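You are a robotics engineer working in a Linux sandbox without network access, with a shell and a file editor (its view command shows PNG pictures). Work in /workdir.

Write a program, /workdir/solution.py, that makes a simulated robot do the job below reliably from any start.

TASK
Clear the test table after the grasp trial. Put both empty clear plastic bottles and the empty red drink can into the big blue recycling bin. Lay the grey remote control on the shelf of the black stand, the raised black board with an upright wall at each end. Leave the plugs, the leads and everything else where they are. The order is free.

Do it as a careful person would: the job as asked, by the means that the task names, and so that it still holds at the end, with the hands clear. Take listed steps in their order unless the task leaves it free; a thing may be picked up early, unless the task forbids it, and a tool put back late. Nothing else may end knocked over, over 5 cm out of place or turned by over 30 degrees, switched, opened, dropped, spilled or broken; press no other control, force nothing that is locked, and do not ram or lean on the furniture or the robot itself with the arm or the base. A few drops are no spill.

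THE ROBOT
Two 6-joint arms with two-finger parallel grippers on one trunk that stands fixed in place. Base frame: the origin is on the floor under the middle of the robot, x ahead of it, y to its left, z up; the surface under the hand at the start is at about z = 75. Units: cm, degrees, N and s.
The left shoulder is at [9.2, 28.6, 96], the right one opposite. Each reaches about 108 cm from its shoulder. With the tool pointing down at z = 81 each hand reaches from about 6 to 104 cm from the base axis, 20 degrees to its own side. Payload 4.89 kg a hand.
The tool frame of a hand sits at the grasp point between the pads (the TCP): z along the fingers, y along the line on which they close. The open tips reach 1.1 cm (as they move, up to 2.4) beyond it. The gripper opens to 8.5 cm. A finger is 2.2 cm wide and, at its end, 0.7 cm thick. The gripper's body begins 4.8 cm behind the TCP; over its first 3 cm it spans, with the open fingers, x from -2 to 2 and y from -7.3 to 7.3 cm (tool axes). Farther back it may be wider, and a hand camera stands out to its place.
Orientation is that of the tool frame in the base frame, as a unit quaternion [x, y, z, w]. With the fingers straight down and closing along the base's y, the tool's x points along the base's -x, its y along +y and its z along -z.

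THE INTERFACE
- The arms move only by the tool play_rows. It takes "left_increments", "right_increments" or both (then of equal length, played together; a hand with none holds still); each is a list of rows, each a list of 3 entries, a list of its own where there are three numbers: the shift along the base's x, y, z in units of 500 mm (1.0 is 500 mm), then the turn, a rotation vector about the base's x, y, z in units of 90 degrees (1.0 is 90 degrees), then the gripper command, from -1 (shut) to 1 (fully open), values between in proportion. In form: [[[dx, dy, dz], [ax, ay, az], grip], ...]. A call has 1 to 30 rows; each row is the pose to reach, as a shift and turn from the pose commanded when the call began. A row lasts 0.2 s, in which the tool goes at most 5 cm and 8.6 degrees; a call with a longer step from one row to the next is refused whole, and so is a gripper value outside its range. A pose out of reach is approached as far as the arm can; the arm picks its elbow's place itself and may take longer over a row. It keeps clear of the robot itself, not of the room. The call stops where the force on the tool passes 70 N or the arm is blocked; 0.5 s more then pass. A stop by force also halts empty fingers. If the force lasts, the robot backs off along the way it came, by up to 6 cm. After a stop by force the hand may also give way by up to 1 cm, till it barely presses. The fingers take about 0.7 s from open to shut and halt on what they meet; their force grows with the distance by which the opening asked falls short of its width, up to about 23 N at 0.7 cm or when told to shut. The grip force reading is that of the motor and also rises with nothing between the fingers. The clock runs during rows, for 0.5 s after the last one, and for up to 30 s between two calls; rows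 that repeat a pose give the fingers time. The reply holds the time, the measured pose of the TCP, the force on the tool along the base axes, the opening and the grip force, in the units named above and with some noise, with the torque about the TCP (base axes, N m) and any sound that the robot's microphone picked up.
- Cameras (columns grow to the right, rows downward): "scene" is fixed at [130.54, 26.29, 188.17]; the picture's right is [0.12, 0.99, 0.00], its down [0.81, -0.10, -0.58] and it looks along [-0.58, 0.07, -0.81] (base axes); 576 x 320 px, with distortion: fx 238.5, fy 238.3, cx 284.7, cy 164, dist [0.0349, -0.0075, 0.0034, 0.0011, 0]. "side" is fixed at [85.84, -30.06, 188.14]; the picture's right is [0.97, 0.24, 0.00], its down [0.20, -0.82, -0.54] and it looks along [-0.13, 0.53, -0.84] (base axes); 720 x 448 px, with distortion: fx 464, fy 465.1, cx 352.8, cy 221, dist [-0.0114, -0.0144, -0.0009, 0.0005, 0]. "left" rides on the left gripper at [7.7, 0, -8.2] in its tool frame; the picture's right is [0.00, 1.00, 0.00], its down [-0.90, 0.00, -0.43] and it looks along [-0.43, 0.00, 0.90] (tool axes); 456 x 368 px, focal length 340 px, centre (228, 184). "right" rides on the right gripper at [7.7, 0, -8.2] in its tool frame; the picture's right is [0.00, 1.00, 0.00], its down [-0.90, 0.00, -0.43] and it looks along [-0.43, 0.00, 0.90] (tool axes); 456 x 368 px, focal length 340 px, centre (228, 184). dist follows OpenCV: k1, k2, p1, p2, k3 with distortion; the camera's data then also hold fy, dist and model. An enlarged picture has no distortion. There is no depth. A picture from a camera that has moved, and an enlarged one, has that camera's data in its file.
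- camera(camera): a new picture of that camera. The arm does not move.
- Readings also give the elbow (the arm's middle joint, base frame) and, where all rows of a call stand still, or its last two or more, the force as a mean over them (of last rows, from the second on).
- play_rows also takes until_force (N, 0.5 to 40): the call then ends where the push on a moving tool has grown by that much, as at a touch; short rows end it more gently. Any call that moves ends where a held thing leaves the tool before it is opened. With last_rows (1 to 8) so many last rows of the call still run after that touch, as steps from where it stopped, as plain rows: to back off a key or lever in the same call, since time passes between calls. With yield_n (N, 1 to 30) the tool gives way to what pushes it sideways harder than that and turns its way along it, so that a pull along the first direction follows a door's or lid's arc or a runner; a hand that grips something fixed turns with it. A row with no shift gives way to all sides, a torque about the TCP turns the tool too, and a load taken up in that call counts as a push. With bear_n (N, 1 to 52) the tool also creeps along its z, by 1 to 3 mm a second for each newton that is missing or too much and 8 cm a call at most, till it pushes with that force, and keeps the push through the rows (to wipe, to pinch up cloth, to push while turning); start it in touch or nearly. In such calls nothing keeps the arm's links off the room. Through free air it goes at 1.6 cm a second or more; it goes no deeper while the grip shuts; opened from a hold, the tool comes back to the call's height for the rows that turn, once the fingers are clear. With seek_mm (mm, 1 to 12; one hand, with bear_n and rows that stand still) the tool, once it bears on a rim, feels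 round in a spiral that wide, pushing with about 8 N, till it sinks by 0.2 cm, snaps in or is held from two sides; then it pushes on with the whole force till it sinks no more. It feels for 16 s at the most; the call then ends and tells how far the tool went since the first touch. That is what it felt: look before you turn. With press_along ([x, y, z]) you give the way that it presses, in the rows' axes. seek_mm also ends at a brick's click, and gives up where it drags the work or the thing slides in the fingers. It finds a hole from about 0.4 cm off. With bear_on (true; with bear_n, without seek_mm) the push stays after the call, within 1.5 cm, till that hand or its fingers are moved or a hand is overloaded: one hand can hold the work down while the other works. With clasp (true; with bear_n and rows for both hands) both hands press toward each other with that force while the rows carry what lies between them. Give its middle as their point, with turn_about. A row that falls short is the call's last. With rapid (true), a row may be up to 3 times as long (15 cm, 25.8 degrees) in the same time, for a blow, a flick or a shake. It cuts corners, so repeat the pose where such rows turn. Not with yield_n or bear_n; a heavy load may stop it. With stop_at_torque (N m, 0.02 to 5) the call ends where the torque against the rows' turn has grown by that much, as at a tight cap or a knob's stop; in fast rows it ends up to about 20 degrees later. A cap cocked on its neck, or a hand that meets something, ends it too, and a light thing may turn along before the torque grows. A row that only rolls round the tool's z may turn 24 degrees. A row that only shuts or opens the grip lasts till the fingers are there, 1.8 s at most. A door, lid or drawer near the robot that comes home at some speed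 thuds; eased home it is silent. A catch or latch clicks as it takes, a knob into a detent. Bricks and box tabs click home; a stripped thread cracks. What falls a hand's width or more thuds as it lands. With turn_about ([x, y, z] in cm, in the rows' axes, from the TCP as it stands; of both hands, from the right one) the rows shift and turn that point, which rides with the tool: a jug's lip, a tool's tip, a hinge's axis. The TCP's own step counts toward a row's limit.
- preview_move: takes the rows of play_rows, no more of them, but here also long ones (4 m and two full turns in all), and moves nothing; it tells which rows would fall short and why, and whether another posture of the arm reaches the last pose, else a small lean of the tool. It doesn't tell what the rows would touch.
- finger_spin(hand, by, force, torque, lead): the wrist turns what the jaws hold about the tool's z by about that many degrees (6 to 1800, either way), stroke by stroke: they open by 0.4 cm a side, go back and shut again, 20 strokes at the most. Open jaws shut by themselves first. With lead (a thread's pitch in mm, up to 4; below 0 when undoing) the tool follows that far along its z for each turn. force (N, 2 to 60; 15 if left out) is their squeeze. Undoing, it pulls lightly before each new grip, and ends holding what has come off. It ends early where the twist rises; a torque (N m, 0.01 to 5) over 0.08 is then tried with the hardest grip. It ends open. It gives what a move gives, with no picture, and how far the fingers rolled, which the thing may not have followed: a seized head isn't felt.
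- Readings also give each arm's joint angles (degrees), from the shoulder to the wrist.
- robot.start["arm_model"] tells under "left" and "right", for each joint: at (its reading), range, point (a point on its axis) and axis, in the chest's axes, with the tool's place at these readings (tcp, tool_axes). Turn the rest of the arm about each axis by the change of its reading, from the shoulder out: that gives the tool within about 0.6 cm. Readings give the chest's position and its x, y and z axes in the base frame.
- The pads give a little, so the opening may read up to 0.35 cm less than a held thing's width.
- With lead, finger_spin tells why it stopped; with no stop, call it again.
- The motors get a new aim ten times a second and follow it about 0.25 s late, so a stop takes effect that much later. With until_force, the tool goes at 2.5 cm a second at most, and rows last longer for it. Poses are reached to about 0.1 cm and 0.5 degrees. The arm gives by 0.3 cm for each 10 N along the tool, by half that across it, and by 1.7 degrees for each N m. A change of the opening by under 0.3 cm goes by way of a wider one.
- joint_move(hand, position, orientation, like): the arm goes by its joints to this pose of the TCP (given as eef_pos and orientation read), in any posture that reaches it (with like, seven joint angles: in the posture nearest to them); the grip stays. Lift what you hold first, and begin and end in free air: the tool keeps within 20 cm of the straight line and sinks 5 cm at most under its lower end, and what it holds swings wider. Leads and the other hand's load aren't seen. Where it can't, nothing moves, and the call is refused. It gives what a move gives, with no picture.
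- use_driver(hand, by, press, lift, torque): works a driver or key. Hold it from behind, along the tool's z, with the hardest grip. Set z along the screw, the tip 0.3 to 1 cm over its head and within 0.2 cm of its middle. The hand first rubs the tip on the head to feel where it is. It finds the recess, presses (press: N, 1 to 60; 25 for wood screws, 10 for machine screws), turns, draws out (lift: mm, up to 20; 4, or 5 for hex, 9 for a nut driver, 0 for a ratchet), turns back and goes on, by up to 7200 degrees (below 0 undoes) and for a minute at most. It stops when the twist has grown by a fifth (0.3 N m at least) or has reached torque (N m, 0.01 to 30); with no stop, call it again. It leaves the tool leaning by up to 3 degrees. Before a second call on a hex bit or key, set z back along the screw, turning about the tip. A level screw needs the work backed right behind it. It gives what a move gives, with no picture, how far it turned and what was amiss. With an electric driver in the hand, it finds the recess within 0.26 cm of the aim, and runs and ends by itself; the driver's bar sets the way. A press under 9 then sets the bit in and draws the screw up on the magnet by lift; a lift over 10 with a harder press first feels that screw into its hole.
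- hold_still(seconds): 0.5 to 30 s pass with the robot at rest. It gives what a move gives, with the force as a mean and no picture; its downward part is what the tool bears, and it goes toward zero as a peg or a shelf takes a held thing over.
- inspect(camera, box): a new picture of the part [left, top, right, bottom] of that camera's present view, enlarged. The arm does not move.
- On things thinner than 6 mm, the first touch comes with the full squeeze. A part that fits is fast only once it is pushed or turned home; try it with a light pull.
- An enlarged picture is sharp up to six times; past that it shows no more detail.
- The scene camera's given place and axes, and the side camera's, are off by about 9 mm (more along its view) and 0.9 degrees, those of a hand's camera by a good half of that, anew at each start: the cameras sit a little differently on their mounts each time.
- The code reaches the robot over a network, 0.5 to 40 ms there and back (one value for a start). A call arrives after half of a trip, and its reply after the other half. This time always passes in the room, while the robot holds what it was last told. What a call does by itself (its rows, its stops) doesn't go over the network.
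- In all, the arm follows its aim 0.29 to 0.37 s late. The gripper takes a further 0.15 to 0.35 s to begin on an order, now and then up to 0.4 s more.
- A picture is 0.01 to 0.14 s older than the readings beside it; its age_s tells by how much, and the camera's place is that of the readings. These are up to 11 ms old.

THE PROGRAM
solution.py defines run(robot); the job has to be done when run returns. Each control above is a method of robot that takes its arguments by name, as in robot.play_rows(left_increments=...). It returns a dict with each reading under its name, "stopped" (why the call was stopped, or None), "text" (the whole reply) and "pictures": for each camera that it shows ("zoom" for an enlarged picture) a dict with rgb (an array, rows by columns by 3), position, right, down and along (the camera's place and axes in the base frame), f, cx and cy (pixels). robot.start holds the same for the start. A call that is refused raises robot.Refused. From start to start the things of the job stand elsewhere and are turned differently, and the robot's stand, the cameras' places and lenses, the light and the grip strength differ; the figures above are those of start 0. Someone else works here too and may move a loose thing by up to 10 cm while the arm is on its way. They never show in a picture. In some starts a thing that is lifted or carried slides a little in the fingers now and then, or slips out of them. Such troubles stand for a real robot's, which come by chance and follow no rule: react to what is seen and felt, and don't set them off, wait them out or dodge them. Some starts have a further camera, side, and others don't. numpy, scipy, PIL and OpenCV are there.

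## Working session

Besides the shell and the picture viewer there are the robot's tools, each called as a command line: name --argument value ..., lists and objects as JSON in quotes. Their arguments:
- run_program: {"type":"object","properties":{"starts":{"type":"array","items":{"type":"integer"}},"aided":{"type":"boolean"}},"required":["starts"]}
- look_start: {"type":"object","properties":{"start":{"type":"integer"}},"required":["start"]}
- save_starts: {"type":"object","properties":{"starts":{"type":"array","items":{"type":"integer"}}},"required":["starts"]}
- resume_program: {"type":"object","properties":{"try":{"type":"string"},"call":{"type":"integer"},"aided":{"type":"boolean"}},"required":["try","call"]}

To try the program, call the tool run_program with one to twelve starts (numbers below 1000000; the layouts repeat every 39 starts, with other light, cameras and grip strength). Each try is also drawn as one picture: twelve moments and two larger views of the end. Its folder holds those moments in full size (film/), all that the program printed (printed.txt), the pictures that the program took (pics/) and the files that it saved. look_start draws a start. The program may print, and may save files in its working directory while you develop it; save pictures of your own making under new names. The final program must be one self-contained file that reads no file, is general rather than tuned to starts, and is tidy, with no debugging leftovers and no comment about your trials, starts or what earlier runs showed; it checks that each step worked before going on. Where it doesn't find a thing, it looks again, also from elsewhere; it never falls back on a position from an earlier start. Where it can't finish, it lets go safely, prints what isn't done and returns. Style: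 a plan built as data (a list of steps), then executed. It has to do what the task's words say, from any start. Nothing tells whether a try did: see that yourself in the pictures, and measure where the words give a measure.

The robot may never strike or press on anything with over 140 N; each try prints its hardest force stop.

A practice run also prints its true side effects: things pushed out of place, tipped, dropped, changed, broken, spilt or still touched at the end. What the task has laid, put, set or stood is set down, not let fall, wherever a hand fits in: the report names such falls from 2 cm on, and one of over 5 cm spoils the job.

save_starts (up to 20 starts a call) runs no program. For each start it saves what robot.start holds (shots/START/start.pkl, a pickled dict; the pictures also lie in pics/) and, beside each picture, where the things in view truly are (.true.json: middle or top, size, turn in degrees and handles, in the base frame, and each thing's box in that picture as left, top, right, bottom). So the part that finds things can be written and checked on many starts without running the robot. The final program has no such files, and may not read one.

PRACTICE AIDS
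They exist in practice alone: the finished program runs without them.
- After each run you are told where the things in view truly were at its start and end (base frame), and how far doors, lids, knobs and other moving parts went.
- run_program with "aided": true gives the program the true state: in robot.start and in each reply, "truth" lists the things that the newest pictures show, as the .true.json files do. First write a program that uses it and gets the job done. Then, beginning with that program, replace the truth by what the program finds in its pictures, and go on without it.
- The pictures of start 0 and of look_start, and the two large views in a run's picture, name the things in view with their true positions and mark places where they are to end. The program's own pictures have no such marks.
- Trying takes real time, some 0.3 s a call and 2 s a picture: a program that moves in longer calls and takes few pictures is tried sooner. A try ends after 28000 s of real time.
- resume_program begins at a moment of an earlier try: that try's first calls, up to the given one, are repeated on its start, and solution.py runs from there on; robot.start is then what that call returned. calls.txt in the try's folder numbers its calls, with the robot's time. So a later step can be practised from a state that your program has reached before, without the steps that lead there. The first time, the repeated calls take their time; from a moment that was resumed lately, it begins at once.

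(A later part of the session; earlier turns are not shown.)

```bash
cd /workdir; cat src/a_kin.py src/b_world.py
```

```text
import itertools
from dataclasses import dataclass, field, replace
from functools import partial

import cv2
import numpy as np
from scipy.optimize import least_squares, minimize
from scipy.spatial.transform import Rotation

# ---------------------------------------------------------------- geometry (cm, degrees, N)

X, Y, Z = np.eye(3)


def unit(v):
    return v / np.maximum(np.linalg.norm(v, axis=-1, keepdims=True), 1e-9)


def dot(a, b):
    return (a * b).sum(-1)


def level(heading):
    """The level unit vector with this heading."""
    a = np.radians(heading)
    return np.stack([np.cos(a), np.sin(a), np.zeros_like(a)], -1)


def frame(origin, x, z):
    """4x4 poses from origins and x and z axes."""
    origin, x, z = np.broadcast_arrays(np.asarray(origin, float), x, z)
    pose = np.zeros(origin.shape[:-1] + (4, 4))
    pose[..., :3, :] = np.stack([x, np.cross(z, x), z, origin], -1)
    pose[..., 3, 3] = 1
    return pose


def turned(rotation_vector):
    pose = np.eye(4)
    pose[:3, :3] = Rotation.from_rotvec(rotation_vector, degrees=True).as_matrix()
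    return pose


def shifted(pose, by):
    by = np.asarray(by, float)
    pose = np.array(np.broadcast_to(pose, np.broadcast_shapes(pose.shape[:-2], by.shape[:-1]) + (4, 4)))
    pose[..., :3, 3] += by
    return pose


def place_points(pose, points):
    return points @ np.swapaxes(pose[..., :3, :3], -1, -2) + pose[..., None, :3, 3]


def grid(*values):
    """All combinations of the values, one array for each."""
    return np.array(list(itertools.product(*values)), float).T


# ---------------------------------------------------------------- the arms

HANDS = {"left": np.array([1.0, -1, 1]), "right": np.array([1.0, 1, 1])}  # the left arm mirrors the right
SHOULDER = np.array([6.0, -42.0, 96.0])
UPPER_ARM, FOREARM, SIDE_STEP, WRIST_STEP, TOOL_LENGTH = 42.5, 39.2, 13.4, 10.0, 24.2
JOINT_LOW = np.array([-120, -70, 7, -60, 22, -170.0])
JOINT_HIGH = np.array([120, 108, 160, 215, 158, 170.0])
FULL_OPENING = 8.5


def other(hand):
    return "left" if hand == "right" else "right"


def arm_chain(hand, joints):
    """The joint centres, the axis of the pitch joints and the tool's pose."""
    pan, lift, bend, pitch, swing, roll = (np.radians(joints[..., i, None]) for i in range(6))
    out = np.cos(pan) * X + np.sin(pan) * Y
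    side = np.cross(Z, out)
    elbow = SHOULDER + UPPER_ARM * (np.sin(lift) * out + np.cos(lift) * Z)
    wrist = elbow + FOREARM * (np.sin(lift + bend) * out + np.cos(lift + bend) * Z)
    dip = lift + bend - pitch
    link = np.cos(dip) * out - np.sin(dip) * Z
    knuckle = wrist + SIDE_STEP * side + WRIST_STEP * link
    z = np.cos(swing) * side - np.sin(swing) * (np.sin(dip) * out + np.cos(dip) * Z)
    x = -np.cos(roll) * link - np.sin(roll) * np.cross(z, link)
    m = HANDS[hand]
    tool = frame((knuckle + TOOL_LENGTH * z) * m, x * m, z * m)
    return (SHOULDER + 0 * elbow) * m, elbow * m, wrist * m, knuckle * m, side * m, tool


def tool_pose(hand, joints):
    return arm_chain(hand, joints)[-1]


def solve_joints(hand, pose):
    """Elbow-up joint angles for tool poses; NaN where there are none."""
    x, z, tcp = (pose[..., :3, i] * HANDS[hand] for i in (0, 2, 3))
    knuckle = tcp - TOOL_LENGTH * z - SHOULDER
    with np.errstate(invalid="ignore", divide="ignore"):
        pan = np.arctan2(knuckle[..., 1], knuckle[..., 0]) - np.arcsin(
            SIDE_STEP / np.hypot(knuckle[..., 0], knuckle[..., 1]))
        out = level(np.degrees(pan))
        swing = np.arccos(dot(z, np.cross(Z, out)))
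        dip = np.arctan2(-dot(z, out), -z[..., 2])
        link = np.cos(dip)[..., None] * out - np.sin(dip)[..., None] * Z
        wrist = knuckle - WRIST_STEP * link
        reach, rise = dot(wrist, out), wrist[..., 2]
        bend = np.arccos((reach ** 2 + rise ** 2 - UPPER_ARM ** 2 - FOREARM ** 2) / (2 * UPPER_ARM * FOREARM))
        lift = np.arctan2(reach, rise) - np.arctan2(FOREARM * np.sin(bend), UPPER_ARM + FOREARM * np.cos(bend))
        roll = np.arctan2(-dot(x, np.cross(z, link)), -dot(x, link))
    joints = np.degrees(np.stack([pan, lift, bend, lift + bend - dip, swing, roll], -1))
    return np.where(allowed(joints)[..., None], joints, np.nan)


def allowed(joints):
    """Within the joints' ranges and away from the postures in which the arm cannot follow a path."""
    lift, bend, pitch = (np.radians(joints[..., i]) for i in (1, 2, 3))
    ahead = UPPER_ARM * np.sin(lift) + FOREARM * np.sin(lift + bend) + WRIST_STEP * np.cos(lift + bend - pitch)
    return ((joints >= JOINT_LOW) & (joints <= JOINT_HIGH)).all(-1) & (ahead > 8)


def tip_reach(opening):
    """How far the fingertips lie beyond the TCP; they swing forward as they shut."""
    return np.sqrt(5.75 ** 2 - (opening / 2 - 0.55) ** 2) - 3.3


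def hand_balls(opening):
    """Balls (x, y, z, radius) in the tool frame that cover the gripper and its camera."""
    half, tip = opening / 2, tip_reach(opening)
    balls = [(0, 0, -17.5, 4.2), (0, 0, -14, 4.2), (0, 0, -11, 4.2), (0, 0, -8.8, 3.9), (0, 0, -6.8, 2.2),
             (8.3, 0, -9.4, 2.2), (5.5, 0, -11, 1.4)]
    for s in (-1, 1):
        balls += [(-4.6, s, -8.2, 1.7), (-4.6, s, -11, 1.7), (0, s * 3.2, -7, 2.2),
                  (0, s * (4.6 + 0.1 * opening), -7 + 0.25 * (FULL_OPENING - opening), 2.0),
                  (0, s * (half + 1.6), tip - 5.4, 1.7)]
        balls += [(x, s * (half + 0.35), tip - back, 0.45) for x in (-0.7, 0.7) for back in (0.4, 1.6, 3)]
    return np.array(balls)


def arm_balls(hand, joints):
    """Centres and radii of balls that cover the arm's links, and the tool's pose."""
    shoulder, elbow, wrist, knuckle, side, tool = arm_chain(hand, joints)
    links = [(shoulder + 9 * side, shoulder + 15.8 * side, 6.0, 2),
             (shoulder + 13.8 * side, elbow + 13.8 * side, 5.2, 13),
             (elbow + 2.7 * side, elbow + 14.7 * side, 5.8, 4),
             (elbow + 0.7 * side, wrist + 0.7 * side + 4.2 * unit(wrist - elbow), 4.7, 11),
             (wrist - 1.3 * side, wrist + 12.7 * side, 4.2, 5),
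             (wrist + SIDE_STEP * side, knuckle, 4.3, 4),
             (knuckle - 2 * tool[..., :3, 2], knuckle + 3 * tool[..., :3, 2], 4.2, 2)]
    centres = [a[..., None, :] + np.linspace(0, 1, n)[:, None] * (b - a)[..., None, :] for a, b, _, n in links]
    return np.concatenate(centres, -2), np.concatenate([[r] * n for _, _, r, n in links]), tool


# ---------------------------------------------------------------- the things and the room

TABLE = 75.0
BIN_HEIGHT, BIN_RIM, BIN_FOOT, BIN_FLOOR = 27.0, 12.0, 9.5, TABLE + 0.4
SHELF_HEIGHT, SHELF_LENGTH, SHELF_WIDTH, WALL_HEIGHT = 25.6, 51.6, 30.0, 40.6

# A thing's frame lies in its middle, with x along its length (toward the cap or the lid).
# Outlines give the radius, or the remote's half width, along x.
OUTLINES = {
    "bottle": np.array([(-10.15, 2.7), (-9.4, 3.2), (3.8, 3.2), (5.6, 2.6), (7.4, 1.4), (8.4, 1.4), (8.5, 1.55),
                        (10.15, 1.55)]),
    "can": np.array([(-6.1, 2.6), (-5.3, 3.3), (4.6, 3.3), (5.8, 2.7), (6.1, 2.7)]),
    "remote": np.array([(-9.2, 1.0), (-8.5, 2.0), (-7.5, 2.5), (-6.5, 2.65), (6.5, 2.65), (7.5, 2.5), (8.5, 2.0),
                        (9.2, 1.0)]),
}
REMOTE_THICKNESS = 1.9
BALLS = {
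    "bottle": np.array([(x, 0, 0, 3.3) for x in (-7.2, -4.5, -2, 0.5, 3.2)] + [(6.5, 0, 0, 2.1), (8.9, 0, 0, 1.6)]),
    "can": np.array([(x, 0, 0, 3.4) for x in (-3, -1, 1, 3)]),
    "remote": np.array([(x, y, 0, 1.05) for x in np.linspace(-8.1, 8.1, 7) for y in (-1.6, 1.6)]),
}

# Boxes (x from, to, y from, to, height from, to) to keep out of, measured from the foot of the stand's middle.
FURNITURE = np.array([
    (-27.1, -25.7, -15.2, 15.2, 0, 40.8),   # the stand's near wall
    (25.7, 27.1, -15.2, 15.2, 0, 40.8),     # its far wall
    (-27, 27, -15.2, 15.2, 0, 25.6),        # its shelf and what is under it
    (-27, 27, -21, -15, 0, 2),              # its base plate
    (-8, 27, -19, -15, 0, 9),               # the leads that hang out of it
    (-8, 27, -22, -15, 0, 5),
    (-21, 100, -126, -68, 35, 41),          # the raised desk
    (-8, 30, -130, -73, 0, 41),             # its struts
    (-20, 5, -90, -74, 15, 41),
    (5, 20, -74, -65, 20, 42),              # the leads that hang from it
    (-46, 15, -131, -71, 0, 10),            # the rails and the box under it
    (-47, -31, -128, -102, 0, 20),          # the stop button
    (26, 41, -59, -43, 0, 100),             # the pole
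    (2, 41, -65, -40, 80, 120),             # its lamp
    (24, 35, -82, -22, 0, 5),               # its rail
    (31, 80, -50, 0, 0, 40),                # the computer
    (-52.5, -46, -47, -33.5, 0, 3),         # the two junction boxes
    (-52.5, -46, -71.5, -58, 0, 3),
    (-52.5, -39, 33, 54, 0, 10),            # the toys and the turntable
    (-35, 12, 32, 82, 0, 8),
    (-42, -6, 49, 82, 0, 6),
    (-18, -4, 60, 74, 0, 36),
], float)
# Parts of the table without leads, measured in the same way.
BARE_SPOTS = np.array([*itertools.product((-62,), range(-64, 33, 8)), *itertools.product((-53, -44), range(-8, 25, 8))], float)
# The robot's own plate, shoulders and mast, in the base frame (heights from the table).
TRUNK = np.array([(-16, 17.5, -56, 56, -10, 5), (-1.5, 13.5, -49.5, -34.5, 0, 15), (-1.5, 13.5, 34.5, 49.5, 0, 15),
                  (-13, -5, -4, 4, 0, 80), (-17, 2, -12, 12, 70, 92)], float)
UNSEEN = np.array([(60, 200, -200, 200, 0, 43), (25, 60, -200, 200, 0, 15)], float)  # before the stand is found
PARKED = np.array([-5, -25, 60, 35, 90, 0.0])
ARM_MARGIN, HAND_MARGIN, SELF_MARGIN = 1.0, 0.5, 2.5


@dataclass(eq=False)
class Thing:
    kind: str
    pose: np.ndarray

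    @property
    def middle(self):
        return self.pose[:3, 3]

    @property
    def axis(self):
        return self.pose[:3, 0]

    @property
    def standing(self):
        return abs(self.axis[2]) > 0.7


def box_distance(points, boxes):
    nearest = np.full(points.shape[:-1], np.inf, points.dtype)
    x, y, z = (np.ascontiguousarray(points[..., i]) for i in range(3))
    for x0, x1, y0, y1, z0, z1 in boxes.tolist():
        a, b, c = np.maximum(x0 - x, x - x1), np.maximum(y0 - y, y - y1), np.maximum(z0 - z, z - z1)
        outside = np.sqrt(np.maximum(a, 0) ** 2 + np.maximum(b, 0) ** 2 + np.maximum(c, 0) ** 2)
        nearest = np.minimum(nearest, outside + np.minimum(np.maximum(np.maximum(a, b), c), 0))
    return nearest


def ball_distance(points, centres, radii):
    squares = dot(points, points)[..., None] - 2 * points @ np.swapaxes(centres, -1, -2)
    return (np.sqrt(np.maximum(squares + dot(centres, centres)[..., None, :], 0)) - radii).min(-1)


def bin_distance(points, spot):
    """Distance from the wall of the bin that stands at this spot."""
    radius, height = np.hypot(points[..., 0] - spot[0], points[..., 1] - spot[1]), points[..., 2] - TABLE
    on_wall = np.clip(height, 0, BIN_HEIGHT - 0.3)
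    wall = BIN_FOOT + 0.4 + (BIN_RIM - BIN_FOOT - 0.8) * on_wall / BIN_HEIGHT
    return np.hypot(radius - wall, height - on_wall) - 0.45


@dataclass
class World:
    """What is known of the room."""
    stand: np.ndarray = None
    bin: np.ndarray = None
    things: list = field(default_factory=list)
    joints: dict = field(default_factory=lambda: dict.fromkeys(HANDS, PARKED))

    def without(self, thing):
        return replace(self, things=[t for t in self.things if t is not thing])

    def in_bin(self, thing):
        return np.linalg.norm(thing.middle[:2] - self.bin) < BIN_FOOT

    def on_shelf(self, thing):
        x, y, height = np.linalg.solve(self.stand, np.r_[thing.middle, 1])[:3]
        return abs(x) < SHELF_LENGTH / 2 - 3 and abs(y) < SHELF_WIDTH / 2 - 3 and height > SHELF_HEIGHT

    def in_place(self, thing):
        return self.on_shelf(thing) if thing.kind == "remote" else self.in_bin(thing)

    def with_bin_at(self, spot):
        by = np.r_[spot - self.bin, 0]
        things = [Thing(t.kind, shifted(t.pose, by)) if self.in_bin(t) else t for t in self.things]
        return replace(self, bin=spot, things=things)

    def distance(self, points):
        """Distance from the furniture, the bin and the loose things."""
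        if self.stand is None:
            nearest = box_distance(points - TABLE * Z, UNSEEN)
        else:
            nearest = box_distance(place_points(np.linalg.inv(self.stand), points).astype(np.float32), FURNITURE)
        if self.bin is not None:
            nearest = np.minimum(nearest, bin_distance(points, self.bin))
        for thing in self.things:
            balls = BALLS[thing.kind]
            nearest = np.minimum(nearest, ball_distance(points, place_points(thing.pose, balls[:, :3]), balls[:, 3]))
        return nearest

    def clearance(self, hand, joints, opening=FULL_OPENING, load=None):
        """The room to spare in each posture, beyond the margins. load: balls in the tool frame."""
        joints = np.asarray(joints, float)
        spare = np.full(joints.shape[:-1], -99.0)
        valid = allowed(joints)
        if valid.any():
            parts = np.array_split(joints[valid], valid.sum() // 400 + 1)
            spare[valid] = np.concatenate([self._clearance(hand, part, opening, load) for part in parts])
        return spare

    def _clearance(self, hand, joints, opening, load):
        links, link_radii, tool = arm_balls(hand, joints)
        balls = hand_balls(opening)
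        margins = np.where(balls[:, 3] < 1, 0, HAND_MARGIN)  # the fingertips may come close
        if load is not None:
            balls, margins = np.vstack([balls, load]), np.r_[margins, np.zeros(len(load))]
        gripper = place_points(tool, balls[:, :3])
        points, radii = np.concatenate([links, gripper], 1), np.r_[link_radii, balls[:, 3]]
        room = np.minimum(self.distance(points), points[..., 2] - TABLE) - radii
        room -= np.r_[np.full(len(link_radii), ARM_MARGIN), margins]
        idle, idle_radii, idle_tool = arm_balls(other(hand), self.joints[other(hand)])
        idle = np.vstack([idle, place_points(idle_tool, np.array([(0, 0, -14.0), (0, 0, -5)]))])
        to_idle = ball_distance(points, idle, np.r_[idle_radii, 10, 9]) - radii - 2 * SELF_MARGIN
        near = len(link_radii) - 14  # the shoulder, the upper arm, the elbow and the forearm
        to_own = ball_distance(gripper, links[:, :near], link_radii[:near]) - balls[:, 3] - SELF_MARGIN
        to_trunk = box_distance((points[:, 6:] - TABLE * Z).astype(np.float32), TRUNK) - radii[6:] - SELF_MARGIN
        return np.concatenate([room, to_idle, to_own, to_trunk], 1).min(1)


# ---------------------------------------------------------------- paths

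SWEEP = np.array([1.5, 1.5, 1.0, 0.6, 0.5, 0.3])  # cm that the hand or its load moves for a degree of each joint


def joint_line(a, b, step=1.5):
    return np.linspace(a, b, int(np.linalg.norm((b - a) * SWEEP) / step) + 2)


def find_path(start, goal, clearance, rng):
    """Joint waypoints from start to goal with room to spare all along, or None."""
    ends = clearance(np.array([start, goal]))
    if ends[1] < -0.5:
        return None
    for margin in (4.0, 2.0, 0.5):
        def free(a, b):
            line = joint_line(a, b)
            # the wanted margin fades toward ends that have less
            ramps = [end - 0.3 + 0.15 * np.maximum(np.linalg.norm((line - q) * SWEEP, axis=1) - 3, 0)
                     for end, q in zip(ends, (start, goal))]
            return (clearance(line) >= np.minimum(margin, np.minimum(*ramps))).all()

        path = [start, goal] if free(start, goal) else grow_trees(start, goal, free, rng)
        if path:
            return shorten(path, free, rng)
    return None


def grow_trees(start, goal, free, rng):
    """Random trees from both ends, until they meet."""
    trees = [[[start]], [[goal]]]
    for turn in range(250):
        grown, facing = trees[turn % 2], trees[1 - turn % 2]
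        aim = start + rng.random() * (goal - start) + rng.normal(0, 10 + turn / 6, 6) - (0, 12, 0, 0, 0, 0)
        aim = np.clip(aim, JOINT_LOW, JOINT_HIGH)
        branch = min(grown, key=lambda b: np.linalg.norm((b[-1] - aim) * SWEEP))
        node = branch[-1] + (aim - branch[-1]) * min(1, 25 / np.linalg.norm((aim - branch[-1]) * SWEEP))
        if free(branch[-1], node):
            grown.append(branch + [node])
            mate = min(facing, key=lambda b: np.linalg.norm((b[-1] - node) * SWEEP))
            if free(node, mate[-1]):
                path = grown[-1] + mate[::-1]
                return path[::-1] if turn % 2 else path
    return None


def shorten(path, free, rng):
    """Drops the waypoints that are not needed and draws the others toward the straight line."""
    for _ in range(12):
        i = 1
        while i < len(path) - 1:
            before, here, after = path[i - 1:i + 2]
            if free(before, after):
                del path[i]
                continue
            lengths = [np.linalg.norm((q - here) * SWEEP) for q in (before, after)]
            straight = before + (after - before) * lengths[0] / sum(lengths)
            nearer = here + (straight - here) * rng.random(6) * 0.7
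            if free(before, nearer) and free(nearer, after):
                path[i] = nearer
            i += 1
    return path
```

```bash
cd /workdir; cat src/c_body.py src/d_grasp.py
```

```text
# ---------------------------------------------------------------- driving the robot

GRIP_STIFFNESS = 28.0  # N for each cm by which the asked opening falls short of a thing's width


class Trouble(Exception):
    """A step did not work as planned."""


def pose_line(a, b, shares):
    """The poses that lie these shares of the way from a to b."""
    turn = Rotation.from_matrix(b[:3, :3] @ a[:3, :3].T).as_rotvec()
    poses = shifted(a, np.outer(shares, b[:3, 3] - a[:3, 3]))
    poses[:, :3, :3] = Rotation.from_rotvec(np.outer(shares, turn)).as_matrix() @ a[:3, :3]
    return poses


def steps_of(poses):
    """The shift and the turn from each pose to the next."""
    turns = Rotation.from_matrix(poses[1:, :3, :3] @ np.swapaxes(poses[:-1, :3, :3], 1, 2))
    return np.linalg.norm(np.diff(poses[:, :3, 3], axis=0), axis=1), np.degrees(turns.magnitude())


def eased(rows):
    """Shares of a way of so many full-speed rows, with a soft start and end."""
    speeds = np.r_[0.35, 0.7, np.ones(max(int(np.ceil(rows - 2.1)), 0)), 0.7, 0.35] if rows > 1 else np.ones(2)
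    return np.cumsum(speeds) / speeds.sum()


class Body:
    """The robot's readings and moves, in poses and joint angles."""

    def __init__(self, robot):
        self.robot, self.readings = robot, dict(robot.start)
        self.grip = {hand: FULL_OPENING for hand in HANDS}

    def pose(self, hand):
        pose = np.eye(4)
        pose[:3, :3] = Rotation.from_quat(self.readings[hand + "_orientation"]).as_matrix()
        pose[:3, 3] = self.readings[hand + "_eef_pos"]
        return pose

    def joints(self, hand):
        return np.delete(np.array(self.readings[hand + "_joint angles"], float), 2)

    def opening(self, hand):
        return self.readings[hand + "_opening"]

    def force(self, hand, seconds=0.5):
        self.readings.update(self.robot.hold_still(seconds=seconds))
        return np.array(self.readings[hand + "_mean force"])

    def play(self, hand, poses, **options):
        """Goes through the poses, one for each row. Returns why it was stopped, or None."""
        for first in range(0, len(poses), 30):
            here, part = self.pose(hand), poses[first:first + 30]
            shifts = (part[:, :3, 3] - here[:3, 3]) / 50
            turns = Rotation.from_matrix(part[:, :3, :3] @ here[:3, :3].T).as_rotvec(degrees=True) / 90
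            grip = 2 * self.grip[hand] / FULL_OPENING - 1
            rows = [[shift.tolist(), turn.tolist(), grip] for shift, turn in zip(shifts, turns)]
            try:
                self.readings.update(self.robot.play_rows(**{hand + "_increments": rows}, **options))
            except self.robot.Refused as refusal:
                raise Trouble(f"a move was refused: {refusal}") from refusal
            if self.readings["stopped"]:
                return self.readings["stopped"]
        return None

    def glide(self, hand, goal, step=2.5, **options):
        """A straight move of the tool, by at most step cm in a row."""
        shift, turn = steps_of(np.array([self.pose(hand), goal]))
        return self.play(hand, pose_line(self.pose(hand), goal, eased(max(shift[0] / step, turn[0] / 6))), **options)

    def follow(self, hand, path):
        """A move through joint waypoints."""
        rows = []
        for a, b in zip(path, path[1:]):
            line = joint_line(a, b, 0.5)
            shifts, turns = steps_of(tool_pose(hand, line))
            effort = np.r_[0, np.cumsum(np.maximum.reduce([shifts / 4, turns / 7, np.abs(np.diff(line, axis=0)).max(1) / 8]))]
            shares = np.interp(eased(effort[-1]) * effort[-1], effort, np.linspace(0, 1, len(line)))
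            rows.append(tool_pose(hand, a + np.outer(shares, b - a)))
        return self.play(hand, np.concatenate(rows + [rows[-1][-1:]] * 2))

    def set_grip(self, hand, opening):
        if opening != self.grip[hand]:
            self.grip[hand] = float(opening)
            self.play(hand, np.array([self.pose(hand)] * 2))

    def squeeze(self, hand, width, force):
        """Closes on a thing of about this width with about this force. Tells whether something is held."""
        asked = width - force / GRIP_STIFFNESS
        while asked > max(width - 1.3, 0):
            self.set_grip(hand, asked)
            missing = force - self.readings[hand + "_finger_force"]
            if missing < 0.25 * force:
                return self.opening(hand) < width + 0.6
            asked -= max(missing / GRIP_STIFFNESS, 0.08)
        return False

    def holds(self, hand):
        return self.readings[hand + "_finger_force"] > 2


# ---------------------------------------------------------------- choosing grasps and places

CAP = 9.1    # from a bottle's middle to the middle of its cap
GOOD = 2.0   # the score of a transfer with room to spare


@dataclass
class Grasp:
    """One way to take a thing."""
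    held: np.ndarray    # the thing's pose in the tool frame
    width: float        # between the pads when they hold it
    opening: float      # on the way there
    cost: float
    tools: np.ndarray   # the tool poses that give this grasp


@dataclass
class Reach:
    """A straight way in, from a hover pose to the goal, and back."""
    hand: str
    hover: np.ndarray
    goal: np.ndarray
    opening: float
    score: float


def tilted_tool(point, along, tilt, flip):
    """A tool that closes across the level direction along, its wrist tilted over toward that side."""
    c, s = np.cos(np.radians(tilt)), np.sin(np.radians(tilt))
    return frame(point, flip * (s * Z - c * along), -c * Z - s * along)


def grasps_of(thing):
    """The ways in which a thing can be taken as it lies or stands."""
    grasps = []

    def add(tools, width, opening, cost):
        tools = tools.reshape(-1, 4, 4)
        grasps.append(Grasp(np.linalg.inv(tools[0]) @ thing.pose, width, opening, cost, tools))

    for flip in (1, -1):
        if thing.standing:
            point, width = (CAP + 0.6, 3.1) if thing.kind == "bottle" else (4.2, 6.6)
            for tilt in (0, 12, 24, 32)[flip < 0:]:
                tools = tilted_tool(thing.middle + point * Z, level(np.arange(0, 360, 15.0)), tilt, flip)
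                add(tools, width, FULL_OPENING, tilt / 40)
        elif thing.kind == "remote":
            for offset, tilt in grid(np.arange(-5.4, 5.5, 1.8), np.arange(-48, 49, 8)).T:
                tool = tilted_tool(thing.middle + offset * thing.axis, thing.axis, tilt, flip)
                tool = shifted(tool, -(tip_reach(5.3) - 0.5) * tool[:3, 2])
                low = tool[2, 3] + tip_reach(5.3) * tool[2, 2] - 1.1 * abs(tool[2, 0])
                tool = shifted(tool, (thing.middle[2] - REMOTE_THICKNESS / 2 + 0.3 - low) * Z)
                add(tool, 5.3, FULL_OPENING, (offset / 4) ** 2 + abs(tilt) / 60)
        else:
            holds = [(CAP, 3.1, 0), (1.5, 6.4, 1)] if thing.kind == "bottle" else [(2, 6.6, 0), (-2, 6.6, 0)]
            for (point, width, cost), tilt in itertools.product(holds, (56, 50, 44, 38, 28, 15, 0)):
                tool = tilted_tool(thing.middle + point * thing.axis, np.sign(point) * thing.axis, tilt, flip)
                add(shifted(tool, -0.8 * tool[:3, 2]), width, min(width + 4, FULL_OPENING), cost + tilt / 100)
    return grasps


def load_of(kind, held):
    """The held thing's balls in the tool frame."""
    return np.c_[place_points(held, BALLS[kind][:, :3]), BALLS[kind][:, 3]]


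def best_reach(world, hand, goals, ways_out, opening, load=None, costs=0.0, enough=1.2):
    """Of the goals with their straight ways out, the one with the most room and the least cost."""
    hovers = shifted(goals, ways_out)
    shares = np.array([0, 0.08, 0.2, 0.35, 0.5, 0.75, 1])
    joints = solve_joints(hand, shifted(goals[:, None], shares[:, None] * (hovers - goals)[:, None, :3, 3]))
    joints[np.abs(np.diff(joints, axis=1)).max((1, 2)) > 45] = np.nan
    costs = costs + np.maximum(22 - joints[..., 2].min(1), 0) / 10 + np.abs(joints[:, 0, 5]) / 400
    order = np.flatnonzero(np.isfinite(costs))
    order, best = order[np.argsort(costs[order])], None
    for first in range(0, len(order), 200):
        some = order[first:first + 200]
        if best and 2 * enough - costs[some[0]] <= best.score:
            break
        room = np.full(len(some), float(enough))
        for i in range(len(shares)):
            fits = room > 0
            spare = world.clearance(hand, joints[some[fits], i], opening, load)
            room[fits] = np.minimum(room[fits], np.where(spare > 0, spare + 0.3 * shares[i], spare))
        scores = np.where(room > 0, 2 * room - costs[some], -np.inf)
        if scores.max() > (best.score if best else -np.inf):
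            i = some[scores.argmax()]
            best = Reach(hand, hovers[i], goals[i], opening, scores.max())
    return best


def reach_to_pick(world, hand, thing, grasp):
    ways_out = 9 * unit(Z - grasp.tools[:, :3, 2])
    return best_reach(world.without(thing), hand, grasp.tools, ways_out, grasp.opening)


def resting(kind, held, feet, turn):
    """The poses of a held thing that is set down on these points: the remote flat, the others upright."""
    if kind == "remote":
        return frame(feet + REMOTE_THICKNESS / 2 * Z, level(turn), Z * -np.sign(held[2, 2]))
    up = Z if kind == "bottle" else Z * -np.sign(held[2, 0])
    return frame(feet + OUTLINES[kind][-1, 0] * Z, up, level(turn))


def best_place(world, hand, kind, held, opening, poses, way_out, costs=0.0):
    """The best Reach that brings the held thing to one of these poses. way_out: so far up and so far back."""
    goals = poses @ np.linalg.inv(held)
    load = load_of(kind, shifted(held, 1.5 * goals[0, 2, :3]))  # raised, since it is meant to touch what is under it
    return best_reach(world, hand, goals, way_out[0] * Z - way_out[1] * goals[:, :3, 2], opening, load, costs)


def reach_into_bin(world, hand, kind, held, width, tried=()):
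    """Where to stand a bottle or the can in the bin: near the wall, which leaves room for the others."""
    ring, bearing, turn = grid((5.0, 4.2), np.arange(0, 360, 15), np.arange(0, 360, 15))
    feet = np.r_[world.bin, BIN_FLOOR] + ring[:, None] * level(bearing)
    costs = 5.0 - ring
    for thing in filter(world.in_bin, world.things):
        costs = costs + np.abs(np.linalg.norm((feet - thing.middle)[:, :2], axis=1) - 8.7) / 2
    for point in tried:
        costs = costs + np.maximum(7 - np.linalg.norm((feet - point)[:, :2], axis=1), 0)
    poses = resting(kind, held, feet, turn)
    return best_place(world, hand, kind, held, min(width + 2, FULL_OPENING), poses, (BIN_HEIGHT + 3, 0), costs)


def reach_onto_shelf(world, hand, kind, held, width, tried=()):
    """Where to lay the remote, all of it well inside the shelf's edges."""
    x, y, turn = grid(np.arange(-20, 13, 2.5), np.arange(-10, 11, 2.5), np.arange(0, 360, 12))
    poses = resting(kind, held, np.c_[x, y, np.full(len(x), SHELF_HEIGHT)], turn)
    corners = np.abs(place_points(poses, BALLS[kind][:, :3])).max(1) + 1.05
    border = np.minimum(SHELF_LENGTH / 2 - corners[:, 0], SHELF_WIDTH / 2 - corners[:, 1])
    poses, costs = world.stand @ poses[border > 2], np.maximum(6 - border[border > 2], 0) / 3
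    for point in tried:
        costs = costs + np.maximum(7 - np.linalg.norm(poses[:, :2, 3] - point[:2], axis=1), 0)
    return best_place(world, hand, kind, held, FULL_OPENING, poses, (5, 3), costs)


def reach_onto_table(world, hand, kind, held, width, spot, tried=()):
    """How to set a thing down on this spot of the table."""
    poses = resting(kind, held, np.r_[spot, TABLE], np.arange(0, 360, 10.0))
    return best_place(world, hand, kind, held, FULL_OPENING, poses, (5, 6))


DESTINATIONS = {"bottle": reach_into_bin, "can": reach_into_bin, "remote": reach_onto_shelf}


@dataclass
class Transfer:
    """Taking a thing and setting it down."""
    grasp: Grasp
    pick: Reach
    place: Reach
    destination: callable  # finds the place anew when something has changed

    @property
    def score(self):
        return self.pick.score - self.grasp.cost + self.place.score


def plan_picks(world, thing):
    """The (grasp, reach) pairs with which the thing can be taken, the best first."""
    picks = [(grasp, reach_to_pick(world, hand, thing, grasp)) for grasp in grasps_of(thing) for hand in HANDS]
    return sorted(((g, p) for g, p in picks if p), key=lambda gp: gp[0].cost - gp[1].score)[:40]


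def plan_transfer(world, thing, picks, destination):
    best = None
    for grasp, pick in picks:
        if best and pick.score - grasp.cost + 2.0 <= best.score:
            break
        place = destination(world.without(thing), pick.hand, thing.kind, grasp.held, grasp.width)
        if place and (best is None or Transfer(grasp, pick, place, destination).score > best.score):
            best = Transfer(grasp, pick, place, destination)
    return best


def plan_delivery(world, thing):
    return plan_transfer(world, thing, plan_picks(world, thing), DESTINATIONS[thing.kind])


def plan_relay(world, thing, picks):
    """A transfer to a bare spot of the table from which the thing is easy to deliver, or None."""
    spots = place_points(world.stand, np.c_[BARE_SPOTS, np.zeros(len(BARE_SPOTS))])
    rest = world.without(thing)
    spots = spots[rest.distance(spots + 6 * Z) > (13 if thing.kind == "remote" else 9)]
    ways = np.linalg.norm(spots - thing.middle, axis=1) + 0.5 * np.linalg.norm(spots[:, :2] - world.bin, axis=1)
    for spot in spots[np.argsort(ways)]:
        relay = plan_transfer(world, thing, picks[:12], partial(reach_onto_table, spot=spot[:2]))
        if relay and relay.score > min(GOOD, picks[0][1].score - picks[0][0].cost + 1):
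            onward = plan_delivery(rest, Thing(thing.kind, relay.place.goal @ relay.grasp.held))
            if onward and onward.score > GOOD:
                return relay
    return None


@dataclass
class Swing:
    """A pull with the shut fingertips that swings one end of the remote toward the robot."""
    reach: Reach
    stroke: np.ndarray
    outcome: np.ndarray  # the remote's likely pose after it


def plan_swing(world, remote, toward):
    """How to hook the far side of the remote near one end and draw that end toward this shoulder."""
    away = np.cross(Z, remote.axis)
    away *= np.sign(away @ (remote.middle - toward))
    turn, tilt, low, along = grid(np.arange(-72, 73, 8), (15, 25, 33, 40, 46), (0.5,), (6.0, 6.7, 7.3))
    lean = level(np.degrees(np.arctan2(-away[1], -away[0])) + turn)
    finger = np.array([(x, y, tip_reach(0) - back) for x in (-1.1, 1.1) for y in (-0.7, 0.7) for back in np.arange(0, 3, 0.1)])
    options = []
    for end, flip, hand in itertools.product((1, -1), (1, -1), HANDS):
        tools = tilted_tool(np.zeros(3), lean, tilt[:, None], flip)
        points = place_points(tools, finger)
        rise = low - points[..., 2].min(1)
        nearest = np.where(points[..., 2] + rise[:, None] < REMOTE_THICKNESS, points @ away, np.inf).min(1)
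        sideways = OUTLINES["remote"][:, 1].max() + 0.55 - nearest
        tip = end * along - tip_reach(0) * tools[:, :3, 2] @ remote.axis
        goals = shifted(tools, remote.middle + np.outer(tip, remote.axis) + np.outer(sideways, away)
                        + np.outer(rise - REMOTE_THICKNESS / 2, Z))
        pivot = remote.middle - 6 * end * remote.axis
        spin = turned(42 * np.cross(away, end * remote.axis))
        outcome = shifted(spin @ shifted(remote.pose, -pivot), pivot)
        stroke = (outcome - remote.pose)[:3] @ (6.5 * end, 0, 0, 1) - 0.55 * away
        costs = abs(turn) / 45 + tilt / 60 + 2 * low + along / 2
        for share in (0.5, 1):
            after = solve_joints(hand, shifted(goals, share * stroke))
            raised = solve_joints(hand, shifted(goals, share * stroke + 6 * Z))
            fits = np.minimum(*(world.without(remote).clearance(hand, q, 0) for q in (after, raised))) > 0.2
            costs = np.where(fits, costs, np.inf)
        ways_out = 7 * unit(Z - 0.3 * tools[:, :3, 2] * (1, 1, 0))
        reach = best_reach(world.without(remote), hand, goals, ways_out, 0, costs=costs)
        if reach:
            gain = np.linalg.norm(remote.middle - toward) - np.linalg.norm(place_points(outcome, np.array([[6.0 * end, 0, 0]])) - toward)
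            options.append((reach.score + gain / 2, Swing(reach, stroke, outcome)))
    return max(options, key=lambda option: option[0])[1] if options else None


def plan_job(world, thing):
    """A Transfer that delivers the thing, else a Transfer or Swing that prepares that, else None."""
    picks = plan_picks(world, thing)
    direct = plan_transfer(world, thing, picks, DESTINATIONS[thing.kind])
    if direct and direct.score > GOOD:
        return direct
    if thing.kind == "remote":
        shoulders = [SHOULDER * mirror for mirror in HANDS.values()]
        toward = min(shoulders, key=lambda s: np.linalg.norm(s - thing.middle))
        swing = plan_swing(world, thing, toward)
        onward = swing and plan_delivery(world.without(thing), Thing("remote", swing.outcome))
        if onward and (not direct or onward.score > direct.score + 1.5):
            return swing
        if direct:
            return direct
    return picks and plan_relay(world, thing, picks) or direct


LANE = 32.0  # the bin is carried along the table's near edge, with its middle at this x


def bin_route(start, end):
    """Corners of the bin's way from one spot to another."""
    corners = [start, np.array([LANE, start[1]]), np.array([LANE, end[1]]), end]
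    return corners if abs(end[1] - start[1]) > 6 else [start, end]


def plan_bin_move(world, spot):
    """The Reach for pinching the bin's rim and carrying it to this spot, or None."""
    route = bin_route(world.bin, spot)
    stations = np.concatenate([np.linspace(a, b, int(np.linalg.norm(b - a) / 4) + 2) for a, b in zip(route, route[1:])])
    outside = replace(world, things=[t for t in world.things if not world.in_bin(t)])
    ring = np.concatenate([(BIN_FOOT + 0.6 + 2 * h / BIN_HEIGHT) * level(np.arange(0, 360, 10.0)) + (TABLE + h) * Z for h in (1, 10, 26)])
    rooms = [replace(outside, bin=None).distance(ring + np.r_[station, 0]).min() for station in stations]
    if min(rooms) < min(1.0, rooms[0] - 0.1, rooms[-1] - 0.1) or rooms[-1] < 0:
        return None
    bearing, flip = grid(np.arange(0, 360, 15), (1, -1))
    down = unit(-Z - 0.08 * level(bearing))
    tools = frame(np.r_[world.bin, TABLE + BIN_HEIGHT - 0.8] + (BIN_RIM - 0.55) * level(bearing),
                  flip[:, None] * level(bearing + 90), down)
    best = None
    for hand in HANDS:
        moved = [shifted(tools, np.r_[station - world.bin, 0]) for station in stations]
        joints = np.array([solve_joints(hand, poses) for poses in moved + [shifted(moved[-1], 7 * Z)]])
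        room = np.min([replace(outside, bin=station).clearance(hand, q, 5)
                       for station, q in zip([*stations, spot], joints)], 0)
        smooth = np.abs(np.diff(joints, axis=0)).max((0, 2)) < 40
        costs = np.where(smooth & (room > 0), np.maximum(1 - room, 0) + np.abs(np.cos(np.radians(bearing))) / 2, np.inf)
        reach = best_reach(outside, hand, tools, 7 * Z, 5, costs=costs)
        if reach and (best is None or reach.score > best.score):
            best = reach
    return best


def plan_bin_return(world, home):
    """The spot at or just before the bin's own place to which it can be brought back, and the Reach for that."""
    for spot in home - np.outer((0, 1, 2), (1, 0)):
        reach = plan_bin_move(world, spot)
        if reach:
            return spot, reach
    return None


def find_bin_spot(world, thing, home):
    """A spot for the bin that frees the way for this thing and from which it can be brought back, or None."""
    for shift in (26, -26, 34, -34, 18, -18, 44, -44):
        spot = np.array([LANE, world.bin[1] - shift * np.sign(world.bin[1])])
        trial = world.with_bin_at(spot)
        if plan_bin_move(world, spot) and plan_bin_return(trial, home) and plan_job(trial, thing):
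            return spot
    return None


CAMERA = frame((7.7, 0, -8.2), Y, unit(np.array([-0.4304, 0, 0.9027])))  # in the tool frame: x right, z along its view


def plan_view(world, postures, point, distance, tilt, avoid=()):
    """The hand and the tool pose that show the point from about this distance and tilt, unlike the views to avoid."""
    far, lean, heading, roll = grid((1, 1.3, 1.7), range(0, 61, 12), range(0, 360, 24), range(0, 360, 30))
    along = np.sin(np.radians(lean))[:, None] * level(heading) - np.cos(np.radians(lean))[:, None] * Z
    right = unit(np.cross(along, level(roll)))
    eyes = point - (distance * far)[:, None] * along
    sights = eyes[:, None] + np.linspace(0.1, 0.9, 16)[:, None] * (point - eyes)[:, None]
    others = replace(world, things=[t for t in world.things if np.linalg.norm(t.middle - point) > 4])
    hidden = (others.distance(sights) < 1.2).any(1)
    costs = np.abs(lean - tilt) + 60 * (far - 1) + 200 * hidden
    costs += sum(30 * (along @ seen[:3, 2] > 0.9) + 30 * (right @ seen[:3, 0] > 0.35) for seen in avoid)
    tools = frame(eyes, right, along) @ np.linalg.inv(CAMERA)
    best, least = None, np.inf
    for hand, posture in postures.items():
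        joints = solve_joints(hand, tools)
        total = costs + 0.1 * np.linalg.norm((joints - posture) * SWEEP, axis=1) - 10 * (np.abs(posture - PARKED).max() > 3)
        total += np.maximum(25 - joints[:, 2], 0)
        order = np.argsort(total)[:np.isfinite(total).sum()]
        for some in np.array_split(order, len(order) // 150 + 1):
            free = some[world.clearance(hand, joints[some]) > 2]
            if len(free):
                if total[free[0]] < least:
                    best, least = (hand, tools[free[0]]), total[free[0]]
                break
    return best
```

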